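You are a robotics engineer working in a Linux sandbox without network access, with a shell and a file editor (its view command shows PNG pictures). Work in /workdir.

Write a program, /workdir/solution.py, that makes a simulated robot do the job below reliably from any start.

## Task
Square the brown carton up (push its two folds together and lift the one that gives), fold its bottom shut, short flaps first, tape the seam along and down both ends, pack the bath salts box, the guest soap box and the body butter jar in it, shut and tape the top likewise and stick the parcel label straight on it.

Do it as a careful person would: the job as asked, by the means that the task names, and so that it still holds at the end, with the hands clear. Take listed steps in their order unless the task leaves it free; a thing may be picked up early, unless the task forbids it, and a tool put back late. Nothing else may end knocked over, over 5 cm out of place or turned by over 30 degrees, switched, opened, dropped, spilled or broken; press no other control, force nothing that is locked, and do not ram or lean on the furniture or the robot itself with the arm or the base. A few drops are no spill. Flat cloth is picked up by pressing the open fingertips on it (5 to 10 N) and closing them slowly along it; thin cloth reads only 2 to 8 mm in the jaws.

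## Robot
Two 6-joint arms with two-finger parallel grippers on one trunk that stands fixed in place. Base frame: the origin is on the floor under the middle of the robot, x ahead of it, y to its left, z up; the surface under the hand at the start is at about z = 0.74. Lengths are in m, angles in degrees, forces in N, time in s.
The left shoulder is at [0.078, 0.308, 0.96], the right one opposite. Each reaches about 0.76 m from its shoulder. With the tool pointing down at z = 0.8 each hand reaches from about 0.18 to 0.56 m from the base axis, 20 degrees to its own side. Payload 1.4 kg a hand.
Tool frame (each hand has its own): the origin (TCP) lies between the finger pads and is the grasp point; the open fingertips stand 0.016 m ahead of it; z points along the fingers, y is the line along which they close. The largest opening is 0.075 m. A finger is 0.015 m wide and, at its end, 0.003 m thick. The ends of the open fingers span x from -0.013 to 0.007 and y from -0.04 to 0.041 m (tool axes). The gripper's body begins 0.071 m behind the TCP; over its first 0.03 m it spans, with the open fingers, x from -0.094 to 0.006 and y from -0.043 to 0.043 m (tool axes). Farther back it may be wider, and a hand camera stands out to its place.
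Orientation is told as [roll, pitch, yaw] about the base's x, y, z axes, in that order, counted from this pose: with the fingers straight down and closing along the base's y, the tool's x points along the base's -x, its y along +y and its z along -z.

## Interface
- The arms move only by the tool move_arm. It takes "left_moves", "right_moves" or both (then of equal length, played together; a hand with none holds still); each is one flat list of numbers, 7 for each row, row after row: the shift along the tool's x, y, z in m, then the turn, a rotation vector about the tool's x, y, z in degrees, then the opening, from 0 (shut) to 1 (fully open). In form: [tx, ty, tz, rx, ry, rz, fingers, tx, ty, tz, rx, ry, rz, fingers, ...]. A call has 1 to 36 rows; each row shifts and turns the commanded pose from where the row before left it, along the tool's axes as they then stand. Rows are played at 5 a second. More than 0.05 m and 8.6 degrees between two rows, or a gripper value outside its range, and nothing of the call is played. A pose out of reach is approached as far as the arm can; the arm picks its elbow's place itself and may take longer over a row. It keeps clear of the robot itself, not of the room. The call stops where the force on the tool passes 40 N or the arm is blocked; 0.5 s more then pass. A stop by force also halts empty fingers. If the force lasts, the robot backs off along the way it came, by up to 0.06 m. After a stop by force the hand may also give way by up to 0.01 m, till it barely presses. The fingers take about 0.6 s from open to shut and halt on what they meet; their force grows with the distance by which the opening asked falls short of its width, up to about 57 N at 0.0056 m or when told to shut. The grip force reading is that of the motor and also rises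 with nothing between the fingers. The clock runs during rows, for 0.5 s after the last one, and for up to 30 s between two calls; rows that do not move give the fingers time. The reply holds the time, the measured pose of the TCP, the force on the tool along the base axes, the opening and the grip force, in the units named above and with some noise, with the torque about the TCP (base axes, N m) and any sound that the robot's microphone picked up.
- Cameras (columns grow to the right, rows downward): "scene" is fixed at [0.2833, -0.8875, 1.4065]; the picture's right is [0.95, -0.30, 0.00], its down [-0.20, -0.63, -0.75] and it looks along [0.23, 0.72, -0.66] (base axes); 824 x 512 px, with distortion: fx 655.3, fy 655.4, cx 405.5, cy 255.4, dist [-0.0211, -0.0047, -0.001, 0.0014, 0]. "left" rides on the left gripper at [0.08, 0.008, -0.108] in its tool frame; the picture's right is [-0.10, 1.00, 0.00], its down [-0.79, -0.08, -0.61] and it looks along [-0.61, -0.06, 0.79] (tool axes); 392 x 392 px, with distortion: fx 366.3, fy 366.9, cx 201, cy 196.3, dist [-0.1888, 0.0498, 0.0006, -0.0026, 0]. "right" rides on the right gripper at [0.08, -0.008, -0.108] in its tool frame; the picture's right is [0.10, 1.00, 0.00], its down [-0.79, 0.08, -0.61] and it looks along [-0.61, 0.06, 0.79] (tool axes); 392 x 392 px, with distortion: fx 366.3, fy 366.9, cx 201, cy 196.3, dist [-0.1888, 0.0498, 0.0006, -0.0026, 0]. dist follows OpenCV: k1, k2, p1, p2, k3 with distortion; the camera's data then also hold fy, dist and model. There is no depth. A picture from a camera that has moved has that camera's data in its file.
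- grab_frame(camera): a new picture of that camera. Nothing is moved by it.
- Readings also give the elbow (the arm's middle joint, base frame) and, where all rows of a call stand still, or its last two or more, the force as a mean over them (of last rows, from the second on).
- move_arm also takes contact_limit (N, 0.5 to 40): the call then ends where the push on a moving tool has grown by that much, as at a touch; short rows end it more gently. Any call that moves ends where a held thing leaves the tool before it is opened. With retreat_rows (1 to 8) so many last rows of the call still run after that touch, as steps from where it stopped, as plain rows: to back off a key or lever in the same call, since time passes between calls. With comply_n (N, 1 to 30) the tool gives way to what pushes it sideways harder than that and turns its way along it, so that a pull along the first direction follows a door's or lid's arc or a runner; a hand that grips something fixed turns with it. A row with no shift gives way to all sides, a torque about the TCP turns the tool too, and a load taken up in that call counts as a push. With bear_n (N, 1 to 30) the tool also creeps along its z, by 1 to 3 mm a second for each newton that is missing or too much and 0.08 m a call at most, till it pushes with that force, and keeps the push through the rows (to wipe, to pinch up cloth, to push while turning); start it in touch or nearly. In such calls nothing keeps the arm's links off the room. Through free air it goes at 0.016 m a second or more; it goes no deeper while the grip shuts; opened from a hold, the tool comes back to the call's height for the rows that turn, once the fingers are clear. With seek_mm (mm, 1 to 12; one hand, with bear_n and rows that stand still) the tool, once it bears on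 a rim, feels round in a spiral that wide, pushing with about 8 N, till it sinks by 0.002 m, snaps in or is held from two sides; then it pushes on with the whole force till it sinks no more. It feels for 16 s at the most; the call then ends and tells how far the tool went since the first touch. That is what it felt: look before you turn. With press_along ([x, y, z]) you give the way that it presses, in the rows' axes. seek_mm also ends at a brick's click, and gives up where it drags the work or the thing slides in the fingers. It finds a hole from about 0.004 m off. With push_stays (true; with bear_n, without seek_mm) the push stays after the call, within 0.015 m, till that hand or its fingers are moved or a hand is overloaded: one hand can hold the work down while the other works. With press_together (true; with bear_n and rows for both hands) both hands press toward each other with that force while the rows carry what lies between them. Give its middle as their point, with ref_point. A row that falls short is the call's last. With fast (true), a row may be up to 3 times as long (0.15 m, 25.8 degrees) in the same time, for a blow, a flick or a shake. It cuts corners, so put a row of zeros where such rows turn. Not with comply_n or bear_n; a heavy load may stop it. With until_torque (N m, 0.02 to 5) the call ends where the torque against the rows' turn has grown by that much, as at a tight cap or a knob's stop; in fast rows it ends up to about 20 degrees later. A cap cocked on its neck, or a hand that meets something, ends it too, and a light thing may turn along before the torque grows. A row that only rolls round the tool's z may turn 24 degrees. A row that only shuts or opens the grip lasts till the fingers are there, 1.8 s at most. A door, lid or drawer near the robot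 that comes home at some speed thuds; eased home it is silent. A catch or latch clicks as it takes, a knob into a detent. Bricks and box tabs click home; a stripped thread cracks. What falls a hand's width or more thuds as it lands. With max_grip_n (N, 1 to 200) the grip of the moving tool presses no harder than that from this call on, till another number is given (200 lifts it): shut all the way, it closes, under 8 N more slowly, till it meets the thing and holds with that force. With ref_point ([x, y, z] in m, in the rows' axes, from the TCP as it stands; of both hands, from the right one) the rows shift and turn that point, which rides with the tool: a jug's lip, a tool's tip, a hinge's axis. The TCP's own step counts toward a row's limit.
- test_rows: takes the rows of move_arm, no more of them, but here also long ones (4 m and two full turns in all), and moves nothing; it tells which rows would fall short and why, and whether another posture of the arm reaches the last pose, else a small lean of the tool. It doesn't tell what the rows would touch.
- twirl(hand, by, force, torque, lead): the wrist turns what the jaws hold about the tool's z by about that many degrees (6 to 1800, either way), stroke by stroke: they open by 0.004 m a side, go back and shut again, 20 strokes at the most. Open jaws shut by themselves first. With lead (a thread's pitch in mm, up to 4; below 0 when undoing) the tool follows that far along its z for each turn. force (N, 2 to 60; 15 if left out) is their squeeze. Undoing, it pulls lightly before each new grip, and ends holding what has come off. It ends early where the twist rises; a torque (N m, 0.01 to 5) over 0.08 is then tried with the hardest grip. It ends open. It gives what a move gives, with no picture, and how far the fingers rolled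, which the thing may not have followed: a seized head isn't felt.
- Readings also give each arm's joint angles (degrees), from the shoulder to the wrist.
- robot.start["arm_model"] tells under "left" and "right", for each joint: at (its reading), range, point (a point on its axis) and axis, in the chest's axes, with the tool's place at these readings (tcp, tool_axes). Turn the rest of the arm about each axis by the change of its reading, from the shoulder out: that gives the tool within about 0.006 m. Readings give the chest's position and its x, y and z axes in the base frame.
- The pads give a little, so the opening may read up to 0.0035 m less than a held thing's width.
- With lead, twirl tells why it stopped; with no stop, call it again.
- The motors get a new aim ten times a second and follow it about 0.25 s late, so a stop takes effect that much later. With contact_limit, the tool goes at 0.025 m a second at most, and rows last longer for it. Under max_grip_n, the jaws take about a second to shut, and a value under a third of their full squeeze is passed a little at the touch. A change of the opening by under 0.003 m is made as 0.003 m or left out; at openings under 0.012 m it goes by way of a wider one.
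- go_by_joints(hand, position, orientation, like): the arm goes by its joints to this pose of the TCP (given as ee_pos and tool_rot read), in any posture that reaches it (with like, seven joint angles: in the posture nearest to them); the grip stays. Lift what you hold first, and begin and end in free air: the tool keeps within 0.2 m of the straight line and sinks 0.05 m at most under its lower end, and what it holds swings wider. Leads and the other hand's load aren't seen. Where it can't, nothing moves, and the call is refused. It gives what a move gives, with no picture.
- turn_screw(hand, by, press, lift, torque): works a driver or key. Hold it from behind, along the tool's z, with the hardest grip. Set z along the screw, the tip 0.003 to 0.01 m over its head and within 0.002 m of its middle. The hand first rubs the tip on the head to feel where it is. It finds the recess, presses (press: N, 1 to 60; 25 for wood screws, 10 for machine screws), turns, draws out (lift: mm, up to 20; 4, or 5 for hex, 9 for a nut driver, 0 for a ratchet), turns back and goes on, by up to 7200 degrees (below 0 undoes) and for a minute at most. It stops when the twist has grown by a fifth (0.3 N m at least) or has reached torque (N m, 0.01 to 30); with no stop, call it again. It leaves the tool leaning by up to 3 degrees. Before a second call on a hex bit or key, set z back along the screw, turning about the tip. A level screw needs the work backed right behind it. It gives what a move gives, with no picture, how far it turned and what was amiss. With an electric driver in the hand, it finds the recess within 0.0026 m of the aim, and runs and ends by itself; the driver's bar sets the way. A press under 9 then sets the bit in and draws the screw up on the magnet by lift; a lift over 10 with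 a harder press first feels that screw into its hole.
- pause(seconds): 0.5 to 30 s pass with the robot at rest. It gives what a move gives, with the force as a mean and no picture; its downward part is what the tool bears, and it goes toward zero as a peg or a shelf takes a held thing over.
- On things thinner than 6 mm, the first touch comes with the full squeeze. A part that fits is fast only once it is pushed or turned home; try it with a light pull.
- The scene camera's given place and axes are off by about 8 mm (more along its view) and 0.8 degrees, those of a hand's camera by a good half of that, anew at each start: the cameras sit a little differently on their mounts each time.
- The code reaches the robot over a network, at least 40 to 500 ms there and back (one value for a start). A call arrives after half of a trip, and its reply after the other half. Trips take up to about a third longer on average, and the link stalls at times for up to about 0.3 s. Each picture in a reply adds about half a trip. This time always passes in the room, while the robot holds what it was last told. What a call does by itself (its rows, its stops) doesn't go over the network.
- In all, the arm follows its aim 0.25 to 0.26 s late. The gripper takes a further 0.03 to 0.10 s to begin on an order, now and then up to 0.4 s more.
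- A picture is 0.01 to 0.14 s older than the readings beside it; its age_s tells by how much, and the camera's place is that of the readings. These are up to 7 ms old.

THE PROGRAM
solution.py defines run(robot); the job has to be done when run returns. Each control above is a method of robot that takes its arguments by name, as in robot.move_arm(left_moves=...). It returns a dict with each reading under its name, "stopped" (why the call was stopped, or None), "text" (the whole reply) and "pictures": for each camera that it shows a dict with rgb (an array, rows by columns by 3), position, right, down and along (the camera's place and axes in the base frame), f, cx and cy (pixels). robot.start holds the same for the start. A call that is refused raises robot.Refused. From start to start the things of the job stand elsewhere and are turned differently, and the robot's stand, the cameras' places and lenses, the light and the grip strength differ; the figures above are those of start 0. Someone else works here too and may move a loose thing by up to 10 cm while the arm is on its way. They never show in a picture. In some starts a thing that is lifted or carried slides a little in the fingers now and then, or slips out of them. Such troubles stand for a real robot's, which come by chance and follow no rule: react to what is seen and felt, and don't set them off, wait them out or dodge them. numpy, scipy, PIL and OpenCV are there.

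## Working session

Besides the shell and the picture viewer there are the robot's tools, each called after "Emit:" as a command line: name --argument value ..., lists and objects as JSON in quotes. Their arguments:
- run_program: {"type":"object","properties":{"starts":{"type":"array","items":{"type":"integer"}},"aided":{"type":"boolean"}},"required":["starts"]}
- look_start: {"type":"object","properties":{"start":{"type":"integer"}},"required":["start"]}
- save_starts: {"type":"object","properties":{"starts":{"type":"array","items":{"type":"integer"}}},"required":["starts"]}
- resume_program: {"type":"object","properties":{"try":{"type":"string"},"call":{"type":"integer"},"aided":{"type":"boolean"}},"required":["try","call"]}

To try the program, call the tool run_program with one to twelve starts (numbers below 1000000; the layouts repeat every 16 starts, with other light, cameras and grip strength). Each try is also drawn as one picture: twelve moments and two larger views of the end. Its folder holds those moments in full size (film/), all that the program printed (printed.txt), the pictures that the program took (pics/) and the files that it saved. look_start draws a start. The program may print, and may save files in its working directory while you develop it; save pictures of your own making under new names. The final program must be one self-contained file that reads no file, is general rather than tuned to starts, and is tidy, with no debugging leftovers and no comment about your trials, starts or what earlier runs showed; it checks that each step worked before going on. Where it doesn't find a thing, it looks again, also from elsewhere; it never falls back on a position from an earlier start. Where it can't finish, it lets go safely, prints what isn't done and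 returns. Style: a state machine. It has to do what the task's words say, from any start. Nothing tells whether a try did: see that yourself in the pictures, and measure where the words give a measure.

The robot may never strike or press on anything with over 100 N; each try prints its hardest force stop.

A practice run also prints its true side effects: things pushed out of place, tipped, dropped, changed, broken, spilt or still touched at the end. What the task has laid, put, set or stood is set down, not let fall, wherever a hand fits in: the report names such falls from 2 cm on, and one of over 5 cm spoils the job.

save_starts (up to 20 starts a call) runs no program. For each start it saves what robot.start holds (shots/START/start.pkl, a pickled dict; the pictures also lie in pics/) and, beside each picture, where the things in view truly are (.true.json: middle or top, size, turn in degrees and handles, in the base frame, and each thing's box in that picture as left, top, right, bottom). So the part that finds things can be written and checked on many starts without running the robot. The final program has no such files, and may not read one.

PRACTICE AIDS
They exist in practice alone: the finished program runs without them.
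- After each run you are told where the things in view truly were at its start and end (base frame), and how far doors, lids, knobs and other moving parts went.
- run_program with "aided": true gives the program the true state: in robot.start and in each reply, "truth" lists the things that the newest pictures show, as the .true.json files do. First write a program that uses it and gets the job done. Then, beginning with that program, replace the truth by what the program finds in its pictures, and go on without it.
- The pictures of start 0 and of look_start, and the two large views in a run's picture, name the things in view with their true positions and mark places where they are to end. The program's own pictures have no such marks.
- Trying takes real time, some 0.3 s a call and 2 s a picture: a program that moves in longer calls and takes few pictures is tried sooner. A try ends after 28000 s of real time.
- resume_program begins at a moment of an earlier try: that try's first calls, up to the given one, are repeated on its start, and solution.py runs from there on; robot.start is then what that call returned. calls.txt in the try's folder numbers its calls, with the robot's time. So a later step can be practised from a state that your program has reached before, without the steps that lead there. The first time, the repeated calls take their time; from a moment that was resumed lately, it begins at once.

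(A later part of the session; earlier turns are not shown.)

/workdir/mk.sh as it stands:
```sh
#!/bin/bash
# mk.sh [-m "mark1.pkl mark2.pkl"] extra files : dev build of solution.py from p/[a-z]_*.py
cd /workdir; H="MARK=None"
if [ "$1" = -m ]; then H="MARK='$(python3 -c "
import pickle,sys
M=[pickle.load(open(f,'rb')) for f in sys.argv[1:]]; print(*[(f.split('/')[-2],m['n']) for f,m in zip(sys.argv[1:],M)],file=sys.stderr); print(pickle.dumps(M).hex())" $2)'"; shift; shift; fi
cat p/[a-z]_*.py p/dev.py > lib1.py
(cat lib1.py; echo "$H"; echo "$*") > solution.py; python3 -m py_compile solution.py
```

```bash
cd /workdir && cat p/dev.py | head -140; ./mk.sh "TROUBLES=7"; tail -3 solution.py
```

```text
import pickle, builtins, time
np.set_printoptions(precision=4, suppress=True, linewidth=200)
def I(a): return '('+','.join(str(int(round(x))) for x in a)+')'
def log(*a):
    with open('log.txt','a') as f: builtins.print(*a,file=f)
class Spy:
    """dev wrapper: counts and records the calls"""
    def __init__(s,robot):
        s.robot=robot; s.auto=False; s.Refused=robot.Refused; s.start=robot.start; s.n=0; s.truth={}; s.hands=None; s.drift=None; s.state=None; s.t=0; s.note(s.start,'start',{})
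    def note(s,r,name,kw):
        for t in r.get('truth') or []: s.truth[t['name']]=dict(t,n=s.n)
        s.t=r.get('time',s.t)
        d={k:v for k,v in r.items() if k not in('pictures','arm_model')}
        d['pictures']={c:{k:v for k,v in p.items() if k!='rgb'} for c,p in (r.get('pictures') or {}).items()}
        if s.hands: d['cmd']={a.name:(a.command,a.goal) for a in (s.hands.left,s.hands.right)}
        pickle.dump(dict(d,n=s.n,call=name,kw=kw),open('obs.pkl','ab'))
        return r
    def __getattr__(s,name):
        def call(**kw):
            s.n+=1; r=s.note(getattr(s.robot,name)(**kw),name,kw)
            if name=='move_arm' and s.hands:
                extra=[l for l in r['text'].split('\n') if not l.startswith(('time','left_','right_','chest','left joints','right joints','stops so far'))]
                out=[]
                for a in (s.hands.left,s.hands.right):
                    if a.name+'_moves' in kw:
                        p=np.array(r[a.name+'_ee_pos']); a.read(r); out.append(f"{a.name[0].upper()}{I(a.tip()*1000)}e{I((a.p-a.goal[0])*1000)}f{I(a.force)}w{a.width*1000:.0f}")
                if s.auto: s.grab_frame(camera='scene')
                log(f'#{s.n}',*out,cstr(true_carton(s))+tilt_of(s) if s.drift is not None and 'brown carton back wall' in s.truth else '',' | '.join(extra).replace('the force on the tool passed its limit','F').replace('(the readings are from after the stop); the commanded pose is now the measured one','')[:200])
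            return r
        return call
    def mark(s,name,state):
        pickle.dump(dict(n=s.n,t=s.t,name=name,truth=s.truth,state=state),open(f'mark_{name}.pkl','wb'))
    def carton(s):
        T=s.truth; c=T.get('brown carton')
        if not c: return
        out=[f"{''.join(w[0] for w in n.split()[2:])}={t['now']:.0f}" for n,t in T.items() if n.startswith('brown carton ') and 'now' in t and abs(t['now'])>2.5]
        k=T.get('brown carton back wall',c)
        log('   carton',I((np.array(c['centre'])+k['centre'])*500),c.get('yaw'),c.get('tilt'),' '.join(sorted(out)))
TN={'salts':'bath salts box','soap':'guest soap box','jar':'body butter jar','label':'parcel label','tray':'toiletries tray','flat':'brown carton','gun':'blue tape gun','leaflet':'carton leaflet'}
def true_place(n,T):
    t=T[TN[n]]; return np.array([*(t['handles'][0]+.0055*heading(t['yaw']) if n=='gun' else t['centre'])[:2],t['yaw']+90*(n in('label','leaflet'))])
def errs(places,T): return ' '.join(f"{n}{I([*(1000*(p-true_place(n,T))[:2]),0 if n=='jar' else wrap(p[2]-true_place(n,T)[2],180)])}" if TN[n] in T and n!='leaflet' else f'{n}@{I(p*[1000,1000,1])}' for n,p in places.items())
def freeze(job):
    h,e,b=job.hands,job.eyes,job.bench; keep=lambda o:{k:v for k,v in vars(o).items() if k!='last_step' and isinstance(v,(int,float,str,bool,dict,list,tuple,set,np.ndarray,type(None))) and k not in('views','arms')}
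    return dict(arms={a.name:vars(a) for a in (h.left,h.right)},mounts={a.name:m for a,m in e.mounts.items()},scene=e.scene,errors=e.errors,given=e.given,
                bench=keep(b),carton=b.carton and vars(b.carton),job=keep(job),drift=getattr(h.robot,'drift',None) if isinstance(getattr(h.robot,'drift',None),np.ndarray) else None)
def thaw(job,s):
    h,e,b=job.hands,job.eyes,job.bench
    for a in (h.left,h.right): vars(a).update(s['arms'][a.name]); e.mounts[a]=s['mounts'][a.name]
    e.scene,e.errors,e.given=s['scene'],s['errors'],s['given']; vars(b).update(s['bench']); vars(job).update(s['job']); h.robot.drift=s['drift']
    [setattr(a,'astray',True) for a in (h.left,h.right)]; b.carton=Carton(0,0,0); vars(b.carton).update(s['carton']); b.carton.shut=b.carton.flaps.min()>89
def frame_drift(job):
    b,T=job.bench,job.hands.robot.truth; c=b.carton; P=dict(b.places,flat=np.array([*c.place[:2],c.yaw])); N=[n for n in P if n not in('leaflet','tray','gun') and TN[n] in T]+['flat']*2
    A=np.array([complex(*true_place(n,T)[:2]) for n in N]); B=np.array([complex(*P[n][:2]) for n in N]); r=((B-B.mean())*np.conj(A-A.mean())).sum(); r/=abs(r)
    t=B.mean()-r*A.mean(); return np.array([t.real,t.imag,np.degrees(np.angle(r))])
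def ours(spy,p): return rot(spy.drift[2]*UP)@np.array(p,float)+[*spy.drift[:2],0]
def true_carton(spy):
    T=spy.truth; c=T['brown carton']; f=ours(spy,c['centre']); yaw=wrap(c['yaw']+spy.drift[2]+90,180)-90; u=heading(yaw); v=heading(yaw+90)
    W={n:t for n,t in T.items() if n.startswith('brown carton ') and 'now' in t}; walls=[t for n,t in W.items() if n.endswith('wall')]; w=max(walls,key=lambda t:t['n'])
    skew=180-w['now'] if 'back' in w['name'] else w['now']; k=ours(spy,T['brown carton back wall']['centre']); d=k-f
    flaps=[t for n,t in W.items() if n.endswith('flap')]
    if abs(d[2])>.7*norm(d-u*(d@u)) and f[2]<.76 or f[2]>.89 or skew<25:
        low=f if f[2]<k[2] else k; C=Carton(*low[:2],yaw,skew,lying=True)
    else:
        d=d*np.sign(d@v); m=(f+k)/2; C=Carton(*m[:2],yaw,math.degrees(math.atan2((d@v)*.17/.174,d@u)),lower=90*(f[2]<.83))
    lower=[]
    for t in flaps:
        p=ours(spy,t['pivot'])
        if (p-C.middle)@C.axes[:,2]>0: C.flaps[np.argmin([norm(p-C.wall(i)[0]) for i in range(4)])]=t['now']
        else: lower.append(t['now'])
    if C.lying and lower and np.mean(lower)>45: C.lower=90
    return C
def tilt_of(s):
    T=s.truth; d=np.array(T['brown carton back wall']['centre'])-T['brown carton']['centre']; v=heading(T['brown carton']['yaw']+90); v*=np.sign(v[0]); m=(np.array(T['brown carton back wall']['centre'])+T['brown carton']['centre'])/2
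    return f" t{math.degrees(math.atan2(d@v,d[2])):.0f} z{m[2]*1000:.0f}"
def cstr(C): return f"{'lie' if C.lying else 'up' if C.lower else 'legs'}{I([*C.place[:2]*1000,C.yaw,C.skew])}{I(C.flaps)}"
def true_roller(b):
    spy=b.hands.robot
    if not hasattr(spy,'truth'): return ''
    t=spy.truth['blue tape gun']; c=ours(spy,t['centre']); d=unit(c-ours(spy,t['handles'][0])); n=b.hands.right.R@b.grip[1].T@UP; n=unit(n-d*(d@n))
    X=rot(-10.25*n)@d; C=true_carton(spy); ax=np.column_stack([b.carton.u,b.carton.v,UP])
    return 'true'+I((c+0.1418*X-0.051*np.cross(n,X)-C.rim)@ax*1000)+f" lean {math.degrees(math.atan2(-X@ax[:,0],-X[2])):.0f} pitch {math.degrees(math.asin(X@ax[:,1])):.0f} age {spy.n-t['n']}"
def true_miss(b,n,p):
    spy=b.hands.robot
    if getattr(spy,'drift',None) is None: return ''
    if n=='carton':
        C=true_carton(spy); return 'miss'+I([*(p.place-C.place)[:2]*1000,wrap(p.yaw-C.yaw,180),p.skew-C.skew])+I(p.flaps-C.flaps)*(not C.lying)+('' if (p.lying,p.lower)==(C.lying,C.lower) else ' TRULY '+cstr(C))
    t=true_place(n,spy.truth); t=np.array([*ours(spy,[*t[:2],0])[:2],t[2]+spy.drift[2]]); return 'miss'+I([*(p-t)[:2]*1000,0 if n=='jar' else wrap(p[2]-t[2],180)])+f" tilt{spy.truth[TN[n]].get('tilt',0):.0f}"
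def true_label(b):
    spy=b.hands.robot
    if getattr(spy,'drift',None) is None: return ''
    spy.grab_frame(camera='scene'); t=spy.truth['parcel label']; C=true_carton(spy)
    return 'label'+I((ours(spy,t['centre'])-C.rim)@C.axes*1000)+f" yaw{wrap(t['yaw']+spy.drift[2]-C.yaw+90,180):.1f} tilt{t['tilt']}"+I((np.array(t['foot_top_z'])-C.rim[2])*1000)
def in_carton(b):
    spy=b.hands.robot; C=true_carton(spy); log('IN',*[n+I((ours(spy,spy.truth[TN[n]]['centre'])-C.place)@C.axes*1000)+f"t{spy.truth[TN[n]].get('tilt',0)}" for n in ITEMS if TN[n] in spy.truth])
def drop_hook():
    global set_down
    real=set_down; done=[]
    def fake(bench,arm,name,way):
        rng=np.random.default_rng(int(abs(bench.hands.left.errors[0])*1e6))
        if not done and name==ITEMS[rng.integers(3)] and arm is bench.hands.right:
            done.append(1); r=bench.hands.route(arm,way[0],bench.boxes()); k=max(1,int(len(r)*rng.uniform(.15,.9)))
            bench.hands.go(arm,r[:k]); log('DROP',name,I(arm.p*1000),k,len(r))
            with contextlib.suppress(Trouble): bench.hands.go(arm,[r[min(k,len(r)-1)][:2]+(1.0,)]*3)
            raise Slipped('test drop')
        real(bench,arm,name,way)
    set_down=fake
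def run(robot):
    global print
    if DROP: drop_hook()
    import traceback
    print=lambda *a:(log('PRINT',*a),builtins.print(*[str(x)[:90] for x in a]))
    spy=Spy(robot); first='survey'
    if MARK: spy.start=dict(spy.pause(seconds=0.5),pictures={c:dict(position=[0,0,0],right=[1,0,0],down=[0,1,0],along=[0,0,1]) for c in('scene','left','right')})
    job=Job(spy); spy.hands=job.hands; spy.drift=None; count=[0]
    if MARK:
        M=min(pickle.loads(bytes.fromhex(MARK)),key=lambda m:.01*abs(m['t']-spy.t)+100*sum(norm(m['state']['arms'][a]['reading'][0]-spy.start[a+'_ee_pos']) for a in('left','right')))
        spy.truth.update({n:t for n,t in M['truth'].items() if n not in spy.truth}); thaw(job,M['state']); spy.n+=M['n']; first=FIRST or M['name'].split('-')[-1]
    def wrap_state(name):
        f=getattr(job,name)
        def state():
            if name!='survey' and job.bench.carton: spy.mark(f'{spy.n:04d}-{name}',freeze(job))
            log('==',name,spy.n,f't={spy.t:.0f}'); spy.auto=name in AUTO; count[0]+=name=='recover'
            if name in STOP or count[0]>TROUBLES: log('HALT'); spy.grab_frame(camera='scene'); return None
            try: nxt=f()
            except Trouble: spy.grab_frame(camera='scene'); raise
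            except Exception: log('CRASH',traceback.format_exc()); raise
            if name=='survey' and spy.truth: spy.drift=frame_drift(job); log('RES',errs(job.bench.places,spy.truth),spy.drift)
            if name=='judge' and job.bench.carton.lower and len(job.to_pack)<3 and not job.bench.carton.flaps.max()>30 and spy.drift is not None: in_carton(job.bench)
            if name=='finish': log('END',true_label(job.bench))
            return nxt
        state.__name__=name; setattr(job,name,state)
    for name in STATES: wrap_state(name)
    try: job.run(getattr(job,first))
    except Exception as e: log('CRASH',traceback.format_exc()); builtins.print('CRASH',repr(e)[:100])
STATES='survey judge square stand shift spread short_flaps far_flap near_flap tape spin turn_over pack return_gun label press_label check_label finish recover give_up'.split()
DROP=False; FIRST=None; AUTO=(); STOP=(); TROUBLES=4
DROP=False; FIRST=None; AUTO=(); STOP=(); TROUBLES=4
MARK=None
TROUBLES=7
```

Emit:
run_program --starts '[107,88,96,98,101,93,86,87,99,97]' --aided true

```text
start 107: the program ran to its end; ended at 2205 s after 1105 calls; force stops 0; side effects: none; picture: runs/130_start107/film.png
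truly, at the start (base frame, m): brown carton middle [0.496, -0.181, 0.742], turned -87.0 degrees; bath salts box middle [0.504, 0.071, 0.763], turned -165.0 degrees; brown carton inside top [0.451, -0.183, 0.828], turned -87.0 degrees; guest soap box middle [0.52, 0.173, 0.759], turned -165.0 degrees; body butter jar middle [0.426, 0.149, 0.764], turned -165.0 degrees; parcel label middle [0.678, 0.088, 0.815], turned -78.0 degrees; brown carton left bottom flap middle [0.404, -0.15, 0.749], turned to 0.0 degrees (shut 90.0, open 0.0); brown carton front bottom flap middle [0.402, -0.186, 0.742], turned to 0.0 degrees (shut 90.0, open 0.0); brown carton left wall middle [0.494, -0.146, 0.749], turned to 2.0 degrees (shut 90.0, open 0.0); brown carton back bottom flap middle [0.411, -0.355, 0.752], turned to 0.0 degrees (shut 90.0, open 0.0); brown carton left top flap middle [0.583, -0.141, 0.749], turned to 0.0 degrees (shut 90.0, open 0.0); brown carton back wall middle [0.505, -0.35, 0.752], turned to 178.0 degrees (shut 90.0, open 0.0); brown carton front top flap middle [0.589, -0.175, 0.742], turned to 0.0 degrees (shut 90.0, open 0.0); toiletries tray middle [0.491, 0.119, 0.745], turned -165.0 degrees
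truly, at the end (base frame, m): brown carton middle [0.552, -0.189, 0.792], turned -89.0 degrees; parcel label middle [0.428, -0.192, 0.845], turned -179.0 degrees; brown carton right top flap middle [0.467, -0.27, 0.839], turned to 89.9 degrees (shut 90.0, open 0.0); brown carton right wall middle [0.468, -0.313, 0.792], turned to 89.9 degrees (shut 90.0, open 0.0); brown carton back top flap middle [0.421, -0.193, 0.843], turned to 90.2 degrees (shut 90.0, open 0.0); brown carton back wall middle [0.378, -0.194, 0.792], turned to 90.1 degrees (shut 90.0, open 0.0); brown carton front top flap middle [0.509, -0.191, 0.843], turned to 90.1 degrees (shut 90.0, open 0.0); brown carton left top flap middle [0.463, -0.113, 0.839], turned to 89.9 degrees (shut 90.0, open 0.0); blue tape gun middle [0.504, -0.575, 0.769], turned -4.0 degrees; toiletries tray middle [0.491, 0.119, 0.745], turned -165.0 degrees; brown carton left wall middle [0.462, -0.07, 0.792], turned to 89.9 degrees (shut 90.0, open 0.0)
truly, parts that move: brown carton left bottom flap turns from 90 (shut) to 0 (open) degrees: 0 at the start, 0 to 107.6 on the way, 89.7 at the end; brown carton front bottom flap turns from 90 (shut) to 0 (open) degrees: 0 at the start, -2.1 to 90.3 on the way, 90 at the end; brown carton left wall turns from 90 (shut) to 0 (open) degrees: 2 at the start, 2 to 135 on the way, 89.9 at the end; brown carton back bottom flap turns from 90 (shut) to 0 (open) degrees: 0 at the start, -11.8 to 90.3 on the way, 90 at the end; brown carton left top flap turns from 90 (shut) to 0 (open) degrees: 0 at the start, 0 to 109.6 on the way, 89.9 at the end; brown carton back wall turns from 90 (shut) to 0 (open) degrees: 178 at the start, 45 to 178 on the way, 90.1 at the end; brown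 carton front top flap turns from 90 (shut) to 0 (open) degrees: 0 at the start, -1.6 to 90.3 on the way, 90.1 at the end; brown carton back top flap turns from 90 (shut) to 0 (open) degrees: 0 at the start, -2.8 to 90.3 on the way, 90.2 at the end

start 88: the program ran to its end; ended at 1752 s after 1069 calls; force stops 0; side effects: none; picture: runs/130_start88/film.png
truly, at the start (base frame, m): brown carton middle [0.489, -0.187, 0.742], turned -89.0 degrees; bath salts box middle [0.554, 0.103, 0.763], turned -86.0 degrees; brown carton inside top [0.445, -0.187, 0.828], turned -89.0 degrees; guest soap box middle [0.457, 0.139, 0.759], turned -86.0 degrees; body butter jar middle [0.463, 0.042, 0.764], turned -86.0 degrees; parcel label middle [0.664, 0.054, 0.815], turned -90.0 degrees; brown carton front bottom flap middle [0.395, -0.188, 0.742], turned to 0.0 degrees (shut 90.0, open 0.0); brown carton left bottom flap middle [0.399, -0.153, 0.749], turned to 0.0 degrees (shut 90.0, open 0.0); brown carton back bottom flap middle [0.398, -0.358, 0.752], turned to 0.0 degrees (shut 90.0, open 0.0); brown carton left wall middle [0.488, -0.151, 0.749], turned to 2.0 degrees (shut 90.0, open 0.0); brown carton right bottom flap middle [0.403, -0.393, 0.745], turned to -0.0 degrees (shut 90.0, open 0.0); brown carton back wall middle [0.492, -0.356, 0.752], turned to 178.0 degrees (shut 90.0, open 0.0); brown carton right wall middle [0.493, -0.392, 0.745], turned to 2.0 degrees (shut 90.0, open 0.0); brown carton left top flap middle [0.578, -0.15, 0.749], turned to 0.0 degrees (shut 90.0, open 0.0); brown carton front top flap middle [0.583, -0.185, 0.742], turned to 0.0 degrees (shut 90.0, open 0.0); brown carton back top flap middle [0.586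, -0.355, 0.752], turned to 0.0 degrees (shut 90.0, open 0.0)
truly, at the end (base frame, m): brown carton middle [0.554, -0.19, 0.792], turned -90.0 degrees; parcel label middle [0.43, -0.192, 0.845], turned -180.0 degrees; brown carton right top flap middle [0.467, -0.269, 0.839], turned to 89.9 degrees (shut 90.0, open 0.0); brown carton right wall middle [0.467, -0.312, 0.792], turned to 89.9 degrees (shut 90.0, open 0.0); brown carton back top flap middle [0.423, -0.19, 0.843], turned to 90.2 degrees (shut 90.0, open 0.0); brown carton back wall middle [0.38, -0.191, 0.792], turned to 90.1 degrees (shut 90.0, open 0.0); brown carton front top flap middle [0.511, -0.19, 0.843], turned to 90.1 degrees (shut 90.0, open 0.0); brown carton left top flap middle [0.467, -0.112, 0.839], turned to 89.9 degrees (shut 90.0, open 0.0); blue tape gun middle [0.53, -0.552, 0.769], turned 12.0 degrees; brown carton left wall middle [0.467, -0.068, 0.792], turned to 89.9 degrees (shut 90.0, open 0.0); toiletries tray middle [0.505, 0.1, 0.745], turned -87.0 degrees
truly, parts that move: brown carton front bottom flap turns from 90 (shut) to 0 (open) degrees: 0 at the start, -2.4 to 90.3 on the way, 90 at the end; brown carton left bottom flap turns from 90 (shut) to 0 (open) degrees: 0 at the start, 0 to 106.2 on the way, 89.7 at the end; brown carton back bottom flap turns from 90 (shut) to 0 (open) degrees: 0 at the start, -8.7 to 90.3 on the way, 90 at the end; brown carton left wall turns from 90 (shut) to 0 (open) degrees: 2 at the start, 2 to 135 on the way, 89.9 at the end; brown carton right bottom flap turns from 90 (shut) to 0 (open) degrees: -0 at the start, -0 to 106.1 on the way, 89.7 at the end; brown carton back wall turns from 90 (shut) to 0 (open) degrees: 178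 at the start, 45 to 178 on the way, 90.1 at the end; brown carton right wall turns from 90 (shut) to 0 (open) degrees: 2 at the start, 2 to 135 on the way, 89.9 at the end; brown carton left top flap turns from 90 (shut) to 0 (open) degrees: 0 at the start, 0 to 109.7 on the way, 89.9 at the end

start 96: the program ran to its end; ended at 1982 s after 1043 calls; force stops 0; side effects: none; picture: runs/130_start96/film.png
truly, at the start (base frame, m): bath salts box middle [0.547, 0.049, 0.763], turned -89.0 degrees; brown carton inside top [0.455, -0.234, 0.828], turned -100.0 degrees; guest soap box middle [0.452, 0.089, 0.759], turned -89.0 degrees; body butter jar middle [0.454, -0.008, 0.764], turned -89.0 degrees; parcel label middle [0.674, 0.067, 0.815], turned -96.0 degrees; brown carton front bottom flap middle [0.406, -0.225, 0.742], turned to 0.0 degrees (shut 90.0, open 0.0); brown carton left bottom flap middle [0.417, -0.191, 0.749], turned to 0.0 degrees (shut 90.0, open 0.0); brown carton back bottom flap middle [0.376, -0.392, 0.752], turned to 0.0 degrees (shut 90.0, open 0.0); brown carton left wall middle [0.505, -0.207, 0.749], turned to 2.0 degrees (shut 90.0, open 0.0); brown carton right bottom flap middle [0.374, -0.427, 0.745], turned to -0.0 degrees (shut 90.0, open 0.0); brown carton back wall middle [0.469, -0.409, 0.752], turned to 178.0 degrees (shut 90.0, open 0.0); brown carton right wall middle [0.462, -0.443, 0.745], turned to 2.0 degrees (shut 90.0, open 0.0); brown carton left top flap middle [0.594, -0.223, 0.749], turned to 0.0 degrees (shut 90.0, open 0.0); brown carton front top flap middle [0.591, -0.258, 0.742], turned to 0.0 degrees (shut 90.0, open 0.0); brown carton back top flap middle [0.561, -0.425,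 0.752], turned to 0.0 degrees (shut 90.0, open 0.0); brown carton right top flap middle [0.551, -0.459, 0.745], turned to -0.0 degrees (shut 90.0, open 0.0)
truly, at the end (base frame, m): brown carton middle [0.562, -0.238, 0.792], turned -90.0 degrees; parcel label middle [0.437, -0.243, 0.845], turned 180.0 degrees; brown carton right top flap middle [0.476, -0.317, 0.839], turned to 89.9 degrees (shut 90.0, open 0.0); brown carton back top flap middle [0.432, -0.239, 0.843], turned to 90.1 degrees (shut 90.0, open 0.0); brown carton right wall middle [0.476, -0.36, 0.792], turned to 90.1 degrees (shut 90.0, open 0.0); brown carton back wall middle [0.389, -0.239, 0.792], turned to 89.9 degrees (shut 90.0, open 0.0); brown carton front top flap middle [0.519, -0.238, 0.843], turned to 90.1 degrees (shut 90.0, open 0.0); brown carton left top flap middle [0.475, -0.16, 0.839], turned to 89.9 degrees (shut 90.0, open 0.0); brown carton left wall middle [0.474, -0.117, 0.792], turned to 90.1 degrees (shut 90.0, open 0.0); blue tape gun middle [0.512, -0.631, 0.769], turned 1.0 degrees
truly, parts that move: brown carton front bottom flap turns from 90 (shut) to 0 (open) degrees: 0 at the start, -1.9 to 90.3 on the way, 90 at the end; brown carton left bottom flap turns from 90 (shut) to 0 (open) degrees: 0 at the start, -0.6 to 106.2 on the way, 89.7 at the end; brown carton back bottom flap turns from 90 (shut) to 0 (open) degrees: 0 at the start, -13.9 to 90.3 on the way, 90 at the end; brown carton left wall turns from 90 (shut) to 0 (open) degrees: 2 at the start, 2 to 135 on the way, 90.1 at the end; brown carton right bottom flap turns from 90 (shut) to 0 (open) degrees: -0 at the start, -0 to 107.6 on the way, 89.7 at the end; brown carton back wall turns from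 90 (shut) to 0 (open) degrees: 178 at the start, 45 to 178 on the way, 89.9 at the end; brown carton right wall turns from 90 (shut) to 0 (open) degrees: 2 at the start, 2 to 135 on the way, 90.1 at the end; brown carton left top flap turns from 90 (shut) to 0 (open) degrees: 0 at the start, 0 to 108.8 on the way, 89.9 at the end

start 98: the program ran to its end; ended at 1772 s after 1068 calls; force stops 0; side effects: none; picture: runs/130_start98/film.png
truly, at the start (base frame, m): brown carton middle [0.509, -0.158, 0.742], turned -108.0 degrees; bath salts box middle [0.54, 0.1, 0.763], turned -90.0 degrees; brown carton inside top [0.467, -0.144, 0.828], turned -108.0 degrees; guest soap box middle [0.445, 0.142, 0.759], turned -90.0 degrees; body butter jar middle [0.445, 0.045, 0.764], turned -90.0 degrees; parcel label middle [0.655, 0.108, 0.815], turned -97.0 degrees; brown carton front bottom flap middle [0.42, -0.129, 0.742], turned to 0.0 degrees (shut 90.0, open 0.0); brown carton left bottom flap middle [0.434, -0.097, 0.749], turned to 0.0 degrees (shut 90.0, open 0.0); brown carton back bottom flap middle [0.368, -0.291, 0.752], turned to 0.0 degrees (shut 90.0, open 0.0); brown carton left wall middle [0.52, -0.124, 0.749], turned to 2.0 degrees (shut 90.0, open 0.0); brown carton back wall middle [0.458, -0.32, 0.752], turned to 178.0 degrees (shut 90.0, open 0.0); brown carton left top flap middle [0.605, -0.151, 0.749], turned to 0.0 degrees (shut 90.0, open 0.0); brown carton front top flap middle [0.599, -0.186, 0.742], turned to 0.0 degrees (shut 90.0, open 0.0); brown carton back top flap middle [0.547, -0.348, 0.752], turned to 0.0 degrees (shut 90.0, open 0.0); toiletries tray middle [0.49, 0.1, 0.745], turned -90.0 degrees
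truly, at the end (base frame, m): brown carton middle [0.565, -0.18, 0.792], turned -89.0 degrees; parcel label middle [0.445, -0.184, 0.845], turned -179.0 degrees; brown carton right top flap middle [0.48, -0.26, 0.839], turned to 89.8 degrees (shut 90.0, open 0.0); brown carton right wall middle [0.481, -0.303, 0.792], turned to 89.9 degrees (shut 90.0, open 0.0); brown carton back top flap middle [0.434, -0.183, 0.843], turned to 89.8 degrees (shut 90.0, open 0.0); brown carton back wall middle [0.391, -0.184, 0.792], turned to 90.1 degrees (shut 90.0, open 0.0); brown carton front top flap middle [0.522, -0.18, 0.843], turned to 90.1 degrees (shut 90.0, open 0.0); brown carton left top flap middle [0.476, -0.103, 0.839], turned to 89.8 degrees (shut 90.0, open 0.0); blue tape gun middle [0.516, -0.577, 0.769], turned -17.0 degrees; brown carton left wall middle [0.475, -0.06, 0.792], turned to 89.9 degrees (shut 90.0, open 0.0); toiletries tray middle [0.491, 0.104, 0.745], turned -91.0 degrees
truly, parts that move: brown carton front bottom flap turns from 90 (shut) to 0 (open) degrees: 0 at the start, -5.1 to 90.3 on the way, 90 at the end; brown carton left bottom flap turns from 90 (shut) to 0 (open) degrees: 0 at the start, 0 to 98 on the way, 89.7 at the end; brown carton back bottom flap turns from 90 (shut) to 0 (open) degrees: 0 at the start, -8.7 to 90.3 on the way, 90 at the end; brown carton left wall turns from 90 (shut) to 0 (open) degrees: 2 at the start, 2 to 135 on the way, 89.9 at the end; brown carton back wall turns from 90 (shut) to 0 (open) degrees: 178 at the start, 45 to 178 on the way, 90.1 at the end; brown carton left top flap turns from 90 (shut) to 0 (open) degrees: 0 at the start, 0 to 107.9 on the way, 89.8 at the end; brown carton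 front top flap turns from 90 (shut) to 0 (open) degrees: 0 at the start, -1 to 90.3 on the way, 90.1 at the end; brown carton back top flap turns from 90 (shut) to 0 (open) degrees: 0 at the start, -1.5 to 89.9 on the way, 89.8 at the end

start 101: the program ran to its end; ended at 1886 s after 1092 calls; force stops 0; side effects: none; picture: runs/130_start101/film.png
truly, at the start (base frame, m): brown carton middle [0.511, -0.173, 0.742], turned -94.0 degrees; bath salts box middle [0.54, 0.1, 0.763], turned -90.0 degrees; brown carton inside top [0.466, -0.17, 0.828], turned -94.0 degrees; guest soap box middle [0.445, 0.142, 0.759], turned -90.0 degrees; body butter jar middle [0.445, 0.045, 0.764], turned -90.0 degrees; parcel label middle [0.684, 0.07, 0.815], turned -90.0 degrees; brown carton left bottom flap middle [0.424, -0.132, 0.749], turned to 0.0 degrees (shut 90.0, open 0.0); brown carton front bottom flap middle [0.417, -0.166, 0.742], turned to 0.0 degrees (shut 90.0, open 0.0); brown carton left wall middle [0.513, -0.138, 0.749], turned to 2.0 degrees (shut 90.0, open 0.0); brown carton back bottom flap middle [0.406, -0.336, 0.752], turned to 0.0 degrees (shut 90.0, open 0.0); brown carton back wall middle [0.5, -0.342, 0.752], turned to 178.0 degrees (shut 90.0, open 0.0); brown carton left top flap middle [0.603, -0.144, 0.749], turned to 0.0 degrees (shut 90.0, open 0.0); brown carton front top flap middle [0.605, -0.179, 0.742], turned to 0.0 degrees (shut 90.0, open 0.0); brown carton back top flap middle [0.593, -0.348, 0.752], turned to 0.0 degrees (shut 90.0, open 0.0); toiletries tray middle [0.49, 0.1, 0.745], turned -90.0 degrees
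truly, at the end (base frame, m): brown carton middle [0.553, -0.182, 0.792], turned -90.0 degrees; parcel label middle [0.427, -0.183, 0.845], turned 178.0 degrees; brown carton right top flap middle [0.467, -0.26, 0.839], turned to 89.9 degrees (shut 90.0, open 0.0); brown carton right wall middle [0.466, -0.303, 0.792], turned to 90.0 degrees (shut 90.0, open 0.0); brown carton back top flap middle [0.423, -0.181, 0.843], turned to 90.2 degrees (shut 90.0, open 0.0); brown carton back wall middle [0.38, -0.181, 0.792], turned to 90.0 degrees (shut 90.0, open 0.0); brown carton front top flap middle [0.51, -0.182, 0.843], turned to 90.1 degrees (shut 90.0, open 0.0); brown carton left top flap middle [0.467, -0.103, 0.839], turned to 89.9 degrees (shut 90.0, open 0.0); blue tape gun middle [0.543, -0.57, 0.769], turned -1.0 degrees; toiletries tray middle [0.491, 0.1, 0.745], turned -90.0 degrees; brown carton left wall middle [0.467, -0.06, 0.792], turned to 90.0 degrees (shut 90.0, open 0.0)
truly, parts that move: brown carton left bottom flap turns from 90 (shut) to 0 (open) degrees: 0 at the start, 0 to 102 on the way, 89.7 at the end; brown carton front bottom flap turns from 90 (shut) to 0 (open) degrees: 0 at the start, -3 to 90.3 on the way, 90 at the end; brown carton left wall turns from 90 (shut) to 0 (open) degrees: 2 at the start, 2 to 135 on the way, 90 at the end; brown carton back bottom flap turns from 90 (shut) to 0 (open) degrees: 0 at the start, -9.2 to 90.3 on the way, 90 at the end; brown carton back wall turns from 90 (shut) to 0 (open) degrees: 178 at the start, 45 to 178 on the way, 90 at the end; brown carton left top flap turns from 90 (shut) to 0 (open) degrees: 0 at the start, 0 to 109.5 on the way, 89.9 at the end; brown carton front top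 flap turns from 90 (shut) to 0 (open) degrees: 0 at the start, -2.7 to 90.3 on the way, 90.1 at the end; brown carton back top flap turns from 90 (shut) to 0 (open) degrees: 0 at the start, -1.3 to 90.2 on the way, 90.2 at the end

start 93: the program ran to its end; ended at 1878 s after 1023 calls; force stops 0; side effects: none; picture: runs/130_start93/film.png
truly, at the start (base frame, m): brown carton middle [0.538, -0.282, 0.742], turned -82.0 degrees; bath salts box middle [0.559, -0.007, 0.763], turned -87.0 degrees; brown carton inside top [0.494, -0.288, 0.828], turned -82.0 degrees; guest soap box middle [0.462, 0.031, 0.759], turned -87.0 degrees; body butter jar middle [0.466, -0.066, 0.764], turned -87.0 degrees; parcel label middle [0.676, -0.039, 0.815], turned -87.0 degrees; brown carton left bottom flap middle [0.444, -0.259, 0.749], turned to 0.0 degrees (shut 90.0, open 0.0); brown carton front bottom flap middle [0.445, -0.295, 0.742], turned to 0.0 degrees (shut 90.0, open 0.0); brown carton back bottom flap middle [0.469, -0.463, 0.752], turned to 0.0 degrees (shut 90.0, open 0.0); brown carton left wall middle [0.533, -0.247, 0.749], turned to 2.0 degrees (shut 90.0, open 0.0); brown carton right bottom flap middle [0.477, -0.497, 0.745], turned to -0.0 degrees (shut 90.0, open 0.0); brown carton back wall middle [0.562, -0.45, 0.752], turned to 178.0 degrees (shut 90.0, open 0.0); brown carton right wall middle [0.567, -0.485, 0.745], turned to 2.0 degrees (shut 90.0, open 0.0); brown carton left top flap middle [0.622, -0.234, 0.749], turned to 0.0 degrees (shut 90.0, open 0.0); brown carton front top flap middle [0.631, -0.269, 0.742], turned to 0.0 degrees (shut 90.0, open 0.0); brown carton back top flap middle [0.655, -0.437,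 0.752], turned to 0.0 degrees (shut 90.0, open 0.0)
truly, at the end (base frame, m): brown carton middle [0.584, -0.297, 0.792], turned -89.0 degrees; parcel label middle [0.461, -0.305, 0.845], turned -179.0 degrees; brown carton back top flap middle [0.453, -0.298, 0.843], turned to 89.9 degrees (shut 90.0, open 0.0); brown carton right top flap middle [0.498, -0.376, 0.839], turned to 89.7 degrees (shut 90.0, open 0.0); brown carton back wall middle [0.41, -0.298, 0.792], turned to 90.0 degrees (shut 90.0, open 0.0); brown carton front top flap middle [0.541, -0.297, 0.843], turned to 89.9 degrees (shut 90.0, open 0.0); brown carton right wall middle [0.498, -0.419, 0.792], turned to 90.0 degrees (shut 90.0, open 0.0); brown carton left top flap middle [0.496, -0.219, 0.839], turned to 89.7 degrees (shut 90.0, open 0.0); brown carton left wall middle [0.496, -0.176, 0.792], turned to 90.0 degrees (shut 90.0, open 0.0); blue tape gun middle [0.537, -0.669, 0.769], turned -24.0 degrees
truly, parts that move: brown carton left bottom flap turns from 90 (shut) to 0 (open) degrees: 0 at the start, 0 to 100.3 on the way, 89.7 at the end; brown carton front bottom flap turns from 90 (shut) to 0 (open) degrees: 0 at the start, -3.4 to 90.3 on the way, 90 at the end; brown carton back bottom flap turns from 90 (shut) to 0 (open) degrees: 0 at the start, -2.7 to 90 on the way, 90 at the end; brown carton left wall turns from 90 (shut) to 0 (open) degrees: 2 at the start, 2 to 135 on the way, 90 at the end; brown carton right bottom flap turns from 90 (shut) to 0 (open) degrees: -0 at the start, -0 to 110.9 on the way, 89.7 at the end; brown carton back wall turns from 90 (shut) to 0 (open) degrees: 178 at the start, 45 to 178 on the way, 90 at the end; brown carton right wall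 turns from 90 (shut) to 0 (open) degrees: 2 at the start, 2 to 135 on the way, 90 at the end; brown carton left top flap turns from 90 (shut) to 0 (open) degrees: 0 at the start, 0 to 110 on the way, 89.7 at the end

start 86: the program ran to its end; ended at 2071 s after 1047 calls; force stops 0; side effects: none; picture: runs/130_start86/film.png
truly, at the start (base frame, m): brown carton middle [0.374, -0.185, 0.742], turned -92.0 degrees; bath salts box middle [0.44, 0.097, 0.763], turned -87.0 degrees; brown carton inside top [0.33, -0.183, 0.828], turned -92.0 degrees; guest soap box middle [0.343, 0.133, 0.759], turned -87.0 degrees; body butter jar middle [0.349, 0.036, 0.764], turned -87.0 degrees; parcel label middle [0.562, 0.106, 0.815], turned -91.0 degrees; brown carton left bottom flap middle [0.285, -0.147, 0.749], turned to 0.0 degrees (shut 90.0, open 0.0); brown carton front bottom flap middle [0.28, -0.182, 0.742], turned to 0.0 degrees (shut 90.0, open 0.0); brown carton left wall middle [0.375, -0.15, 0.749], turned to 2.0 degrees (shut 90.0, open 0.0); brown carton left top flap middle [0.465, -0.152, 0.749], turned to 0.0 degrees (shut 90.0, open 0.0); brown carton front top flap middle [0.468, -0.187, 0.742], turned to 0.0 degrees (shut 90.0, open 0.0); brown carton back bottom flap middle [0.276, -0.352, 0.752], turned to 0.0 degrees (shut 90.0, open 0.0); brown carton back wall middle [0.369, -0.355, 0.752], turned to 178.0 degrees (shut 90.0, open 0.0); brown carton back top flap middle [0.463, -0.357, 0.752], turned to 0.0 degrees (shut 90.0, open 0.0); toiletries tray middle [0.39, 0.094, 0.745], turned -87.0 degrees; label feeder middle [0.588, 0.105, 0.777], turned -91.0 degrees
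truly, at the end (base frame, m): brown carton middle [0.534, -0.195, 0.792], turned -87.0 degrees; parcel label middle [0.409, -0.198, 0.845], turned -178.0 degrees; brown carton right top flap middle [0.451, -0.278, 0.839], turned to 89.8 degrees (shut 90.0, open 0.0); brown carton right wall middle [0.453, -0.321, 0.792], turned to 89.9 degrees (shut 90.0, open 0.0); brown carton back top flap middle [0.404, -0.202, 0.843], turned to 90.1 degrees (shut 90.0, open 0.0); brown carton front top flap middle [0.491, -0.197, 0.843], turned to 90.1 degrees (shut 90.0, open 0.0); brown carton back wall middle [0.36, -0.204, 0.792], turned to 90.1 degrees (shut 90.0, open 0.0); brown carton left top flap middle [0.443, -0.121, 0.839], turned to 89.8 degrees (shut 90.0, open 0.0); blue tape gun middle [0.447, -0.587, 0.769], turned -8.0 degrees; brown carton left wall middle [0.441, -0.078, 0.792], turned to 89.9 degrees (shut 90.0, open 0.0); toiletries tray middle [0.39, 0.094, 0.745], turned -87.0 degrees; label feeder middle [0.588, 0.105, 0.777], turned -91.0 degrees
truly, parts that move: brown carton left bottom flap turns from 90 (shut) to 0 (open) degrees: 0 at the start, 0 to 97.9 on the way, 89.7 at the end; brown carton front bottom flap turns from 90 (shut) to 0 (open) degrees: 0 at the start, -4 to 90.3 on the way, 90 at the end; brown carton left wall turns from 90 (shut) to 0 (open) degrees: 2 at the start, 2 to 135 on the way, 89.9 at the end; brown carton left top flap turns from 90 (shut) to 0 (open) degrees: 0 at the start, 0 to 107.8 on the way, 89.8 at the end; brown carton front top flap turns from 90 (shut) to 0 (open) degrees: 0 at the start, -2.3 to 90.3 on the way, 90.1 at the end; brown carton back bottom flap turns from 90 (shut) to 0 (open) degrees: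 0 at the start, -8.5 to 90.3 on the way, 90 at the end; brown carton back wall turns from 90 (shut) to 0 (open) degrees: 178 at the start, 45 to 178 on the way, 90.1 at the end; brown carton back top flap turns from 90 (shut) to 0 (open) degrees: 0 at the start, -3 to 90.2 on the way, 90.1 at the end

start 87: the program ran to its end; ended at 2119 s after 1013 calls; force stops 0; side effects: none; picture: runs/130_start87/film.png
truly, at the start (base frame, m): brown carton middle [0.41, -0.155, 0.742], turned -90.0 degrees; bath salts box middle [0.416, 0.141, 0.763], turned -5.0 degrees; brown carton inside top [0.365, -0.155, 0.828], turned -90.0 degrees; guest soap box middle [0.366, 0.05, 0.759], turned -5.0 degrees; body butter jar middle [0.463, 0.042, 0.764], turned -5.0 degrees; parcel label middle [0.584, 0.07, 0.815], turned -90.0 degrees; brown carton front bottom flap middle [0.316, -0.155, 0.742], turned to 0.0 degrees (shut 90.0, open 0.0); brown carton back bottom flap middle [0.316, -0.325, 0.752], turned to 0.0 degrees (shut 90.0, open 0.0); brown carton left bottom flap middle [0.32, -0.12, 0.749], turned to 0.0 degrees (shut 90.0, open 0.0); brown carton back wall middle [0.41, -0.325, 0.752], turned to 178.0 degrees (shut 90.0, open 0.0); brown carton left wall middle [0.41, -0.12, 0.749], turned to 2.0 degrees (shut 90.0, open 0.0); brown carton right bottom flap middle [0.32, -0.36, 0.745], turned to -0.0 degrees (shut 90.0, open 0.0); brown carton right wall middle [0.41, -0.36, 0.745], turned to 2.0 degrees (shut 90.0, open 0.0); brown carton front top flap middle [0.504, -0.155, 0.742], turned to 0.0 degrees (shut 90.0, open 0.0); brown carton back top flap middle [0.504, -0.325, 0.752], turned to 0.0 degrees (shut 90.0, open 0.0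); brown carton left top flap middle [0.5, -0.12, 0.749], turned to 0.0 degrees (shut 90.0, open 0.0)
truly, at the end (base frame, m): brown carton middle [0.542, -0.202, 0.792], turned -90.0 degrees; parcel label middle [0.419, -0.206, 0.845], turned -179.0 degrees; brown carton right top flap middle [0.455, -0.282, 0.839], turned to 89.8 degrees (shut 90.0, open 0.0); brown carton back top flap middle [0.411, -0.204, 0.843], turned to 89.9 degrees (shut 90.0, open 0.0); brown carton right wall middle [0.456, -0.325, 0.792], turned to 89.7 degrees (shut 90.0, open 0.0); brown carton back wall middle [0.368, -0.204, 0.792], turned to 90.3 degrees (shut 90.0, open 0.0); brown carton front top flap middle [0.498, -0.203, 0.843], turned to 90.0 degrees (shut 90.0, open 0.0); brown carton left top flap middle [0.454, -0.125, 0.839], turned to 89.8 degrees (shut 90.0, open 0.0); blue tape gun middle [0.437, -0.572, 0.769], turned 0.0 degrees; brown carton left wall middle [0.454, -0.082, 0.792], turned to 89.7 degrees (shut 90.0, open 0.0); toiletries tray middle [0.411, 0.093, 0.745], turned -5.0 degrees; carton leaflet middle [0.72, -0.24, 0.873], turned -90.0 degrees
truly, parts that move: brown carton front bottom flap turns from 90 (shut) to 0 (open) degrees: 0 at the start, -3 to 90.3 on the way, 90 at the end; brown carton back bottom flap turns from 90 (shut) to 0 (open) degrees: 0 at the start, -11.1 to 90.3 on the way, 90 at the end; brown carton left bottom flap turns from 90 (shut) to 0 (open) degrees: 0 at the start, -1.4 to 100.7 on the way, 89.7 at the end; brown carton back wall turns from 90 (shut) to 0 (open) degrees: 178 at the start, 45 to 178 on the way, 90.3 at the end; brown carton left wall turns from 90 (shut) to 0 (open) degrees: 2 at the start, 2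 to 135 on the way, 89.7 at the end; brown carton right bottom flap turns from 90 (shut) to 0 (open) degrees: -0 at the start, -0 to 107.4 on the way, 89.7 at the end; brown carton right wall turns from 90 (shut) to 0 (open) degrees: 2 at the start, 2 to 135 on the way, 89.7 at the end; brown carton front top flap turns from 90 (shut) to 0 (open) degrees: 0 at the start, -2.7 to 90.3 on the way, 90 at the end

start 99: the program ran to its end; ended at 1957 s after 1086 calls; force stops 1, the hardest at 43 N; side effects: none; picture: runs/130_start99/film.png
truly, at the start (base frame, m): bath salts box middle [0.473, 0.073, 0.763], turned -156.0 degrees; brown carton inside top [0.415, -0.155, 0.828], turned -90.0 degrees; guest soap box middle [0.473, 0.177, 0.759], turned -156.0 degrees; body butter jar middle [0.384, 0.138, 0.764], turned -156.0 degrees; parcel label middle [0.634, 0.07, 0.815], turned -90.0 degrees; brown carton front bottom flap middle [0.366, -0.155, 0.742], turned to 0.0 degrees (shut 90.0, open 0.0); brown carton left bottom flap middle [0.37, -0.12, 0.749], turned to 0.0 degrees (shut 90.0, open 0.0); brown carton back bottom flap middle [0.366, -0.325, 0.752], turned to 0.0 degrees (shut 90.0, open 0.0); brown carton left wall middle [0.46, -0.12, 0.749], turned to 2.0 degrees (shut 90.0, open 0.0); brown carton right bottom flap middle [0.37, -0.36, 0.745], turned to -0.0 degrees (shut 90.0, open 0.0); brown carton back wall middle [0.46, -0.325, 0.752], turned to 178.0 degrees (shut 90.0, open 0.0); brown carton right wall middle [0.46, -0.36, 0.745], turned to 2.0 degrees (shut 90.0, open 0.0); brown carton front top flap middle [0.554, -0.155, 0.742], turned to 0.0 degrees (shut 90.0, open 0.0); brown carton left top flap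 middle [0.55, -0.12, 0.749], turned to 0.0 degrees (shut 90.0, open 0.0); brown carton back top flap middle [0.554, -0.325, 0.752], turned to 0.0 degrees (shut 90.0, open 0.0); brown carton right top flap middle [0.55, -0.36, 0.745], turned to -0.0 degrees (shut 90.0, open 0.0)
truly, at the end (base frame, m): brown carton middle [0.551, -0.199, 0.792], turned -89.0 degrees; parcel label middle [0.426, -0.207, 0.845], turned -179.0 degrees; brown carton right top flap middle [0.466, -0.28, 0.839], turned to 89.8 degrees (shut 90.0, open 0.0); brown carton back top flap middle [0.421, -0.202, 0.843], turned to 89.9 degrees (shut 90.0, open 0.0); brown carton right wall middle [0.467, -0.323, 0.792], turned to 89.9 degrees (shut 90.0, open 0.0); brown carton front top flap middle [0.508, -0.2, 0.843], turned to 90.1 degrees (shut 90.0, open 0.0); brown carton back wall middle [0.377, -0.203, 0.792], turned to 90.1 degrees (shut 90.0, open 0.0); brown carton left top flap middle [0.462, -0.123, 0.839], turned to 89.8 degrees (shut 90.0, open 0.0); blue tape gun middle [0.491, -0.571, 0.769], turned 0.0 degrees; brown carton left wall middle [0.461, -0.079, 0.792], turned to 89.9 degrees (shut 90.0, open 0.0); toiletries tray middle [0.453, 0.119, 0.745], turned -156.0 degrees
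truly, parts that move: brown carton front bottom flap turns from 90 (shut) to 0 (open) degrees: 0 at the start, -4.1 to 90.3 on the way, 90 at the end; brown carton left bottom flap turns from 90 (shut) to 0 (open) degrees: 0 at the start, -0.9 to 102.4 on the way, 89.7 at the end; brown carton back bottom flap turns from 90 (shut) to 0 (open) degrees: 0 at the start, -10.1 to 90.3 on the way, 90 at the end; brown carton left wall turns from 90 (shut) to 0 (open) degrees: 2 at the start, 2 to 135 on the way, 89.9 at the end; brown carton right bottom flap turns from 90 (shut) to 0 (open) degrees: -0 at the start, -0 to 104.9 on the way, 89.7 at the end; brown carton back wall turns from 90 (shut) to 0 (open) degrees: 178 at the start, 45 to 178 on the way, 90.1 at the end; brown carton right wall turns from 90 (shut) to 0 (open) degrees: 2 at the start, 2 to 135 on the way, 89.9 at the end; brown carton front top flap turns from 90 (shut) to 0 (open) degrees: 0 at the start, -1.4 to 90.3 on the way, 90.1 at the end
short_flaps: stopped in row 4 (right hand): the force on the tool passed its limit at 43 N (the reading

start 97: the program ran to its end; ended at 1750 s after 1040 calls; force stops 0; side effects: none; picture: runs/130_start97/film.png
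truly, at the start (base frame, m): brown carton middle [0.507, -0.204, 0.742], turned -85.0 degrees; bath salts box middle [0.54, 0.05, 0.763], turned -90.0 degrees; brown carton inside top [0.463, -0.208, 0.828], turned -85.0 degrees; guest soap box middle [0.445, 0.092, 0.759], turned -90.0 degrees; body butter jar middle [0.445, -0.005, 0.764], turned -90.0 degrees; parcel label middle [0.683, 0.056, 0.815], turned -88.0 degrees; brown carton left bottom flap middle [0.415, -0.176, 0.749], turned to 0.0 degrees (shut 90.0, open 0.0); brown carton front bottom flap middle [0.414, -0.212, 0.742], turned to 0.0 degrees (shut 90.0, open 0.0); brown carton left wall middle [0.505, -0.169, 0.749], turned to 2.0 degrees (shut 90.0, open 0.0); brown carton back bottom flap middle [0.427, -0.381, 0.752], turned to 0.0 degrees (shut 90.0, open 0.0); brown carton right bottom flap middle [0.434, -0.416, 0.745], turned to -0.0 degrees (shut 90.0, open 0.0); toiletries tray middle [0.49, 0.05, 0.745], turned -90.0 degrees; brown carton left top flap middle [0.594, -0.162, 0.749], turned to 0.0 degrees (shut 90.0, open 0.0); brown carton back wall middle [0.521, -0.374, 0.752], turned to 178.0 degrees (shut 90.0, open 0.0); brown carton front top flap middle [0.601, -0.197, 0.742], turned to 0.0 degrees (shut 90.0, open 0.0); brown carton right wall middle [0.523, -0.409, 0.745], turned to 2.0 degrees (shut 90.0, open 0.0)
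truly, at the end (base frame, m): brown carton middle [0.568, -0.23, 0.792], turned -88.0 degrees; parcel label middle [0.44, -0.237, 0.845], turned -178.0 degrees; brown carton right top flap middle [0.484, -0.312, 0.839], turned to 89.9 degrees (shut 90.0, open 0.0); brown carton back top flap middle [0.438, -0.234, 0.843], turned to 90.1 degrees (shut 90.0, open 0.0); brown carton right wall middle [0.486, -0.355, 0.792], turned to 90.1 degrees (shut 90.0, open 0.0); brown carton back wall middle [0.394, -0.236, 0.792], turned to 89.9 degrees (shut 90.0, open 0.0); brown carton front top flap middle [0.525, -0.232, 0.843], turned to 90.1 degrees (shut 90.0, open 0.0); brown carton left top flap middle [0.478, -0.155, 0.839], turned to 89.9 degrees (shut 90.0, open 0.0); brown carton left wall middle [0.477, -0.111, 0.792], turned to 90.1 degrees (shut 90.0, open 0.0); blue tape gun middle [0.529, -0.568, 0.769], turned -17.0 degrees
truly, parts that move: brown carton left bottom flap turns from 90 (shut) to 0 (open) degrees: 0 at the start, 0 to 112 on the way, 89.7 at the end; brown carton front bottom flap turns from 90 (shut) to 0 (open) degrees: 0 at the start, -1.7 to 90.3 on the way, 90 at the end; brown carton left wall turns from 90 (shut) to 0 (open) degrees: 2 at the start, 2 to 135 on the way, 90.1 at the end; brown carton back bottom flap turns from 90 (shut) to 0 (open) degrees: 0 at the start, -5.4 to 90.3 on the way, 90 at the end; brown carton right bottom flap turns from 90 (shut) to 0 (open) degrees: -0 at the start, -0.4 to 106 on the way, 89.7 at the end; brown carton left top flap turns from 90 (shut) to 0 (open) degrees: 0 at the start, 0 to 109.5 on the way, 89.9 at the end; brown carton back wall turns from 90 (shut) to 0 (open) degrees: 178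 at the start, 45 to 178 on the way, 89.9 at the end; brown carton front top flap turns from 90 (shut) to 0 (open) degrees: 0 at the start, -1.4 to 90.3 on the way, 90.1 at the end
```

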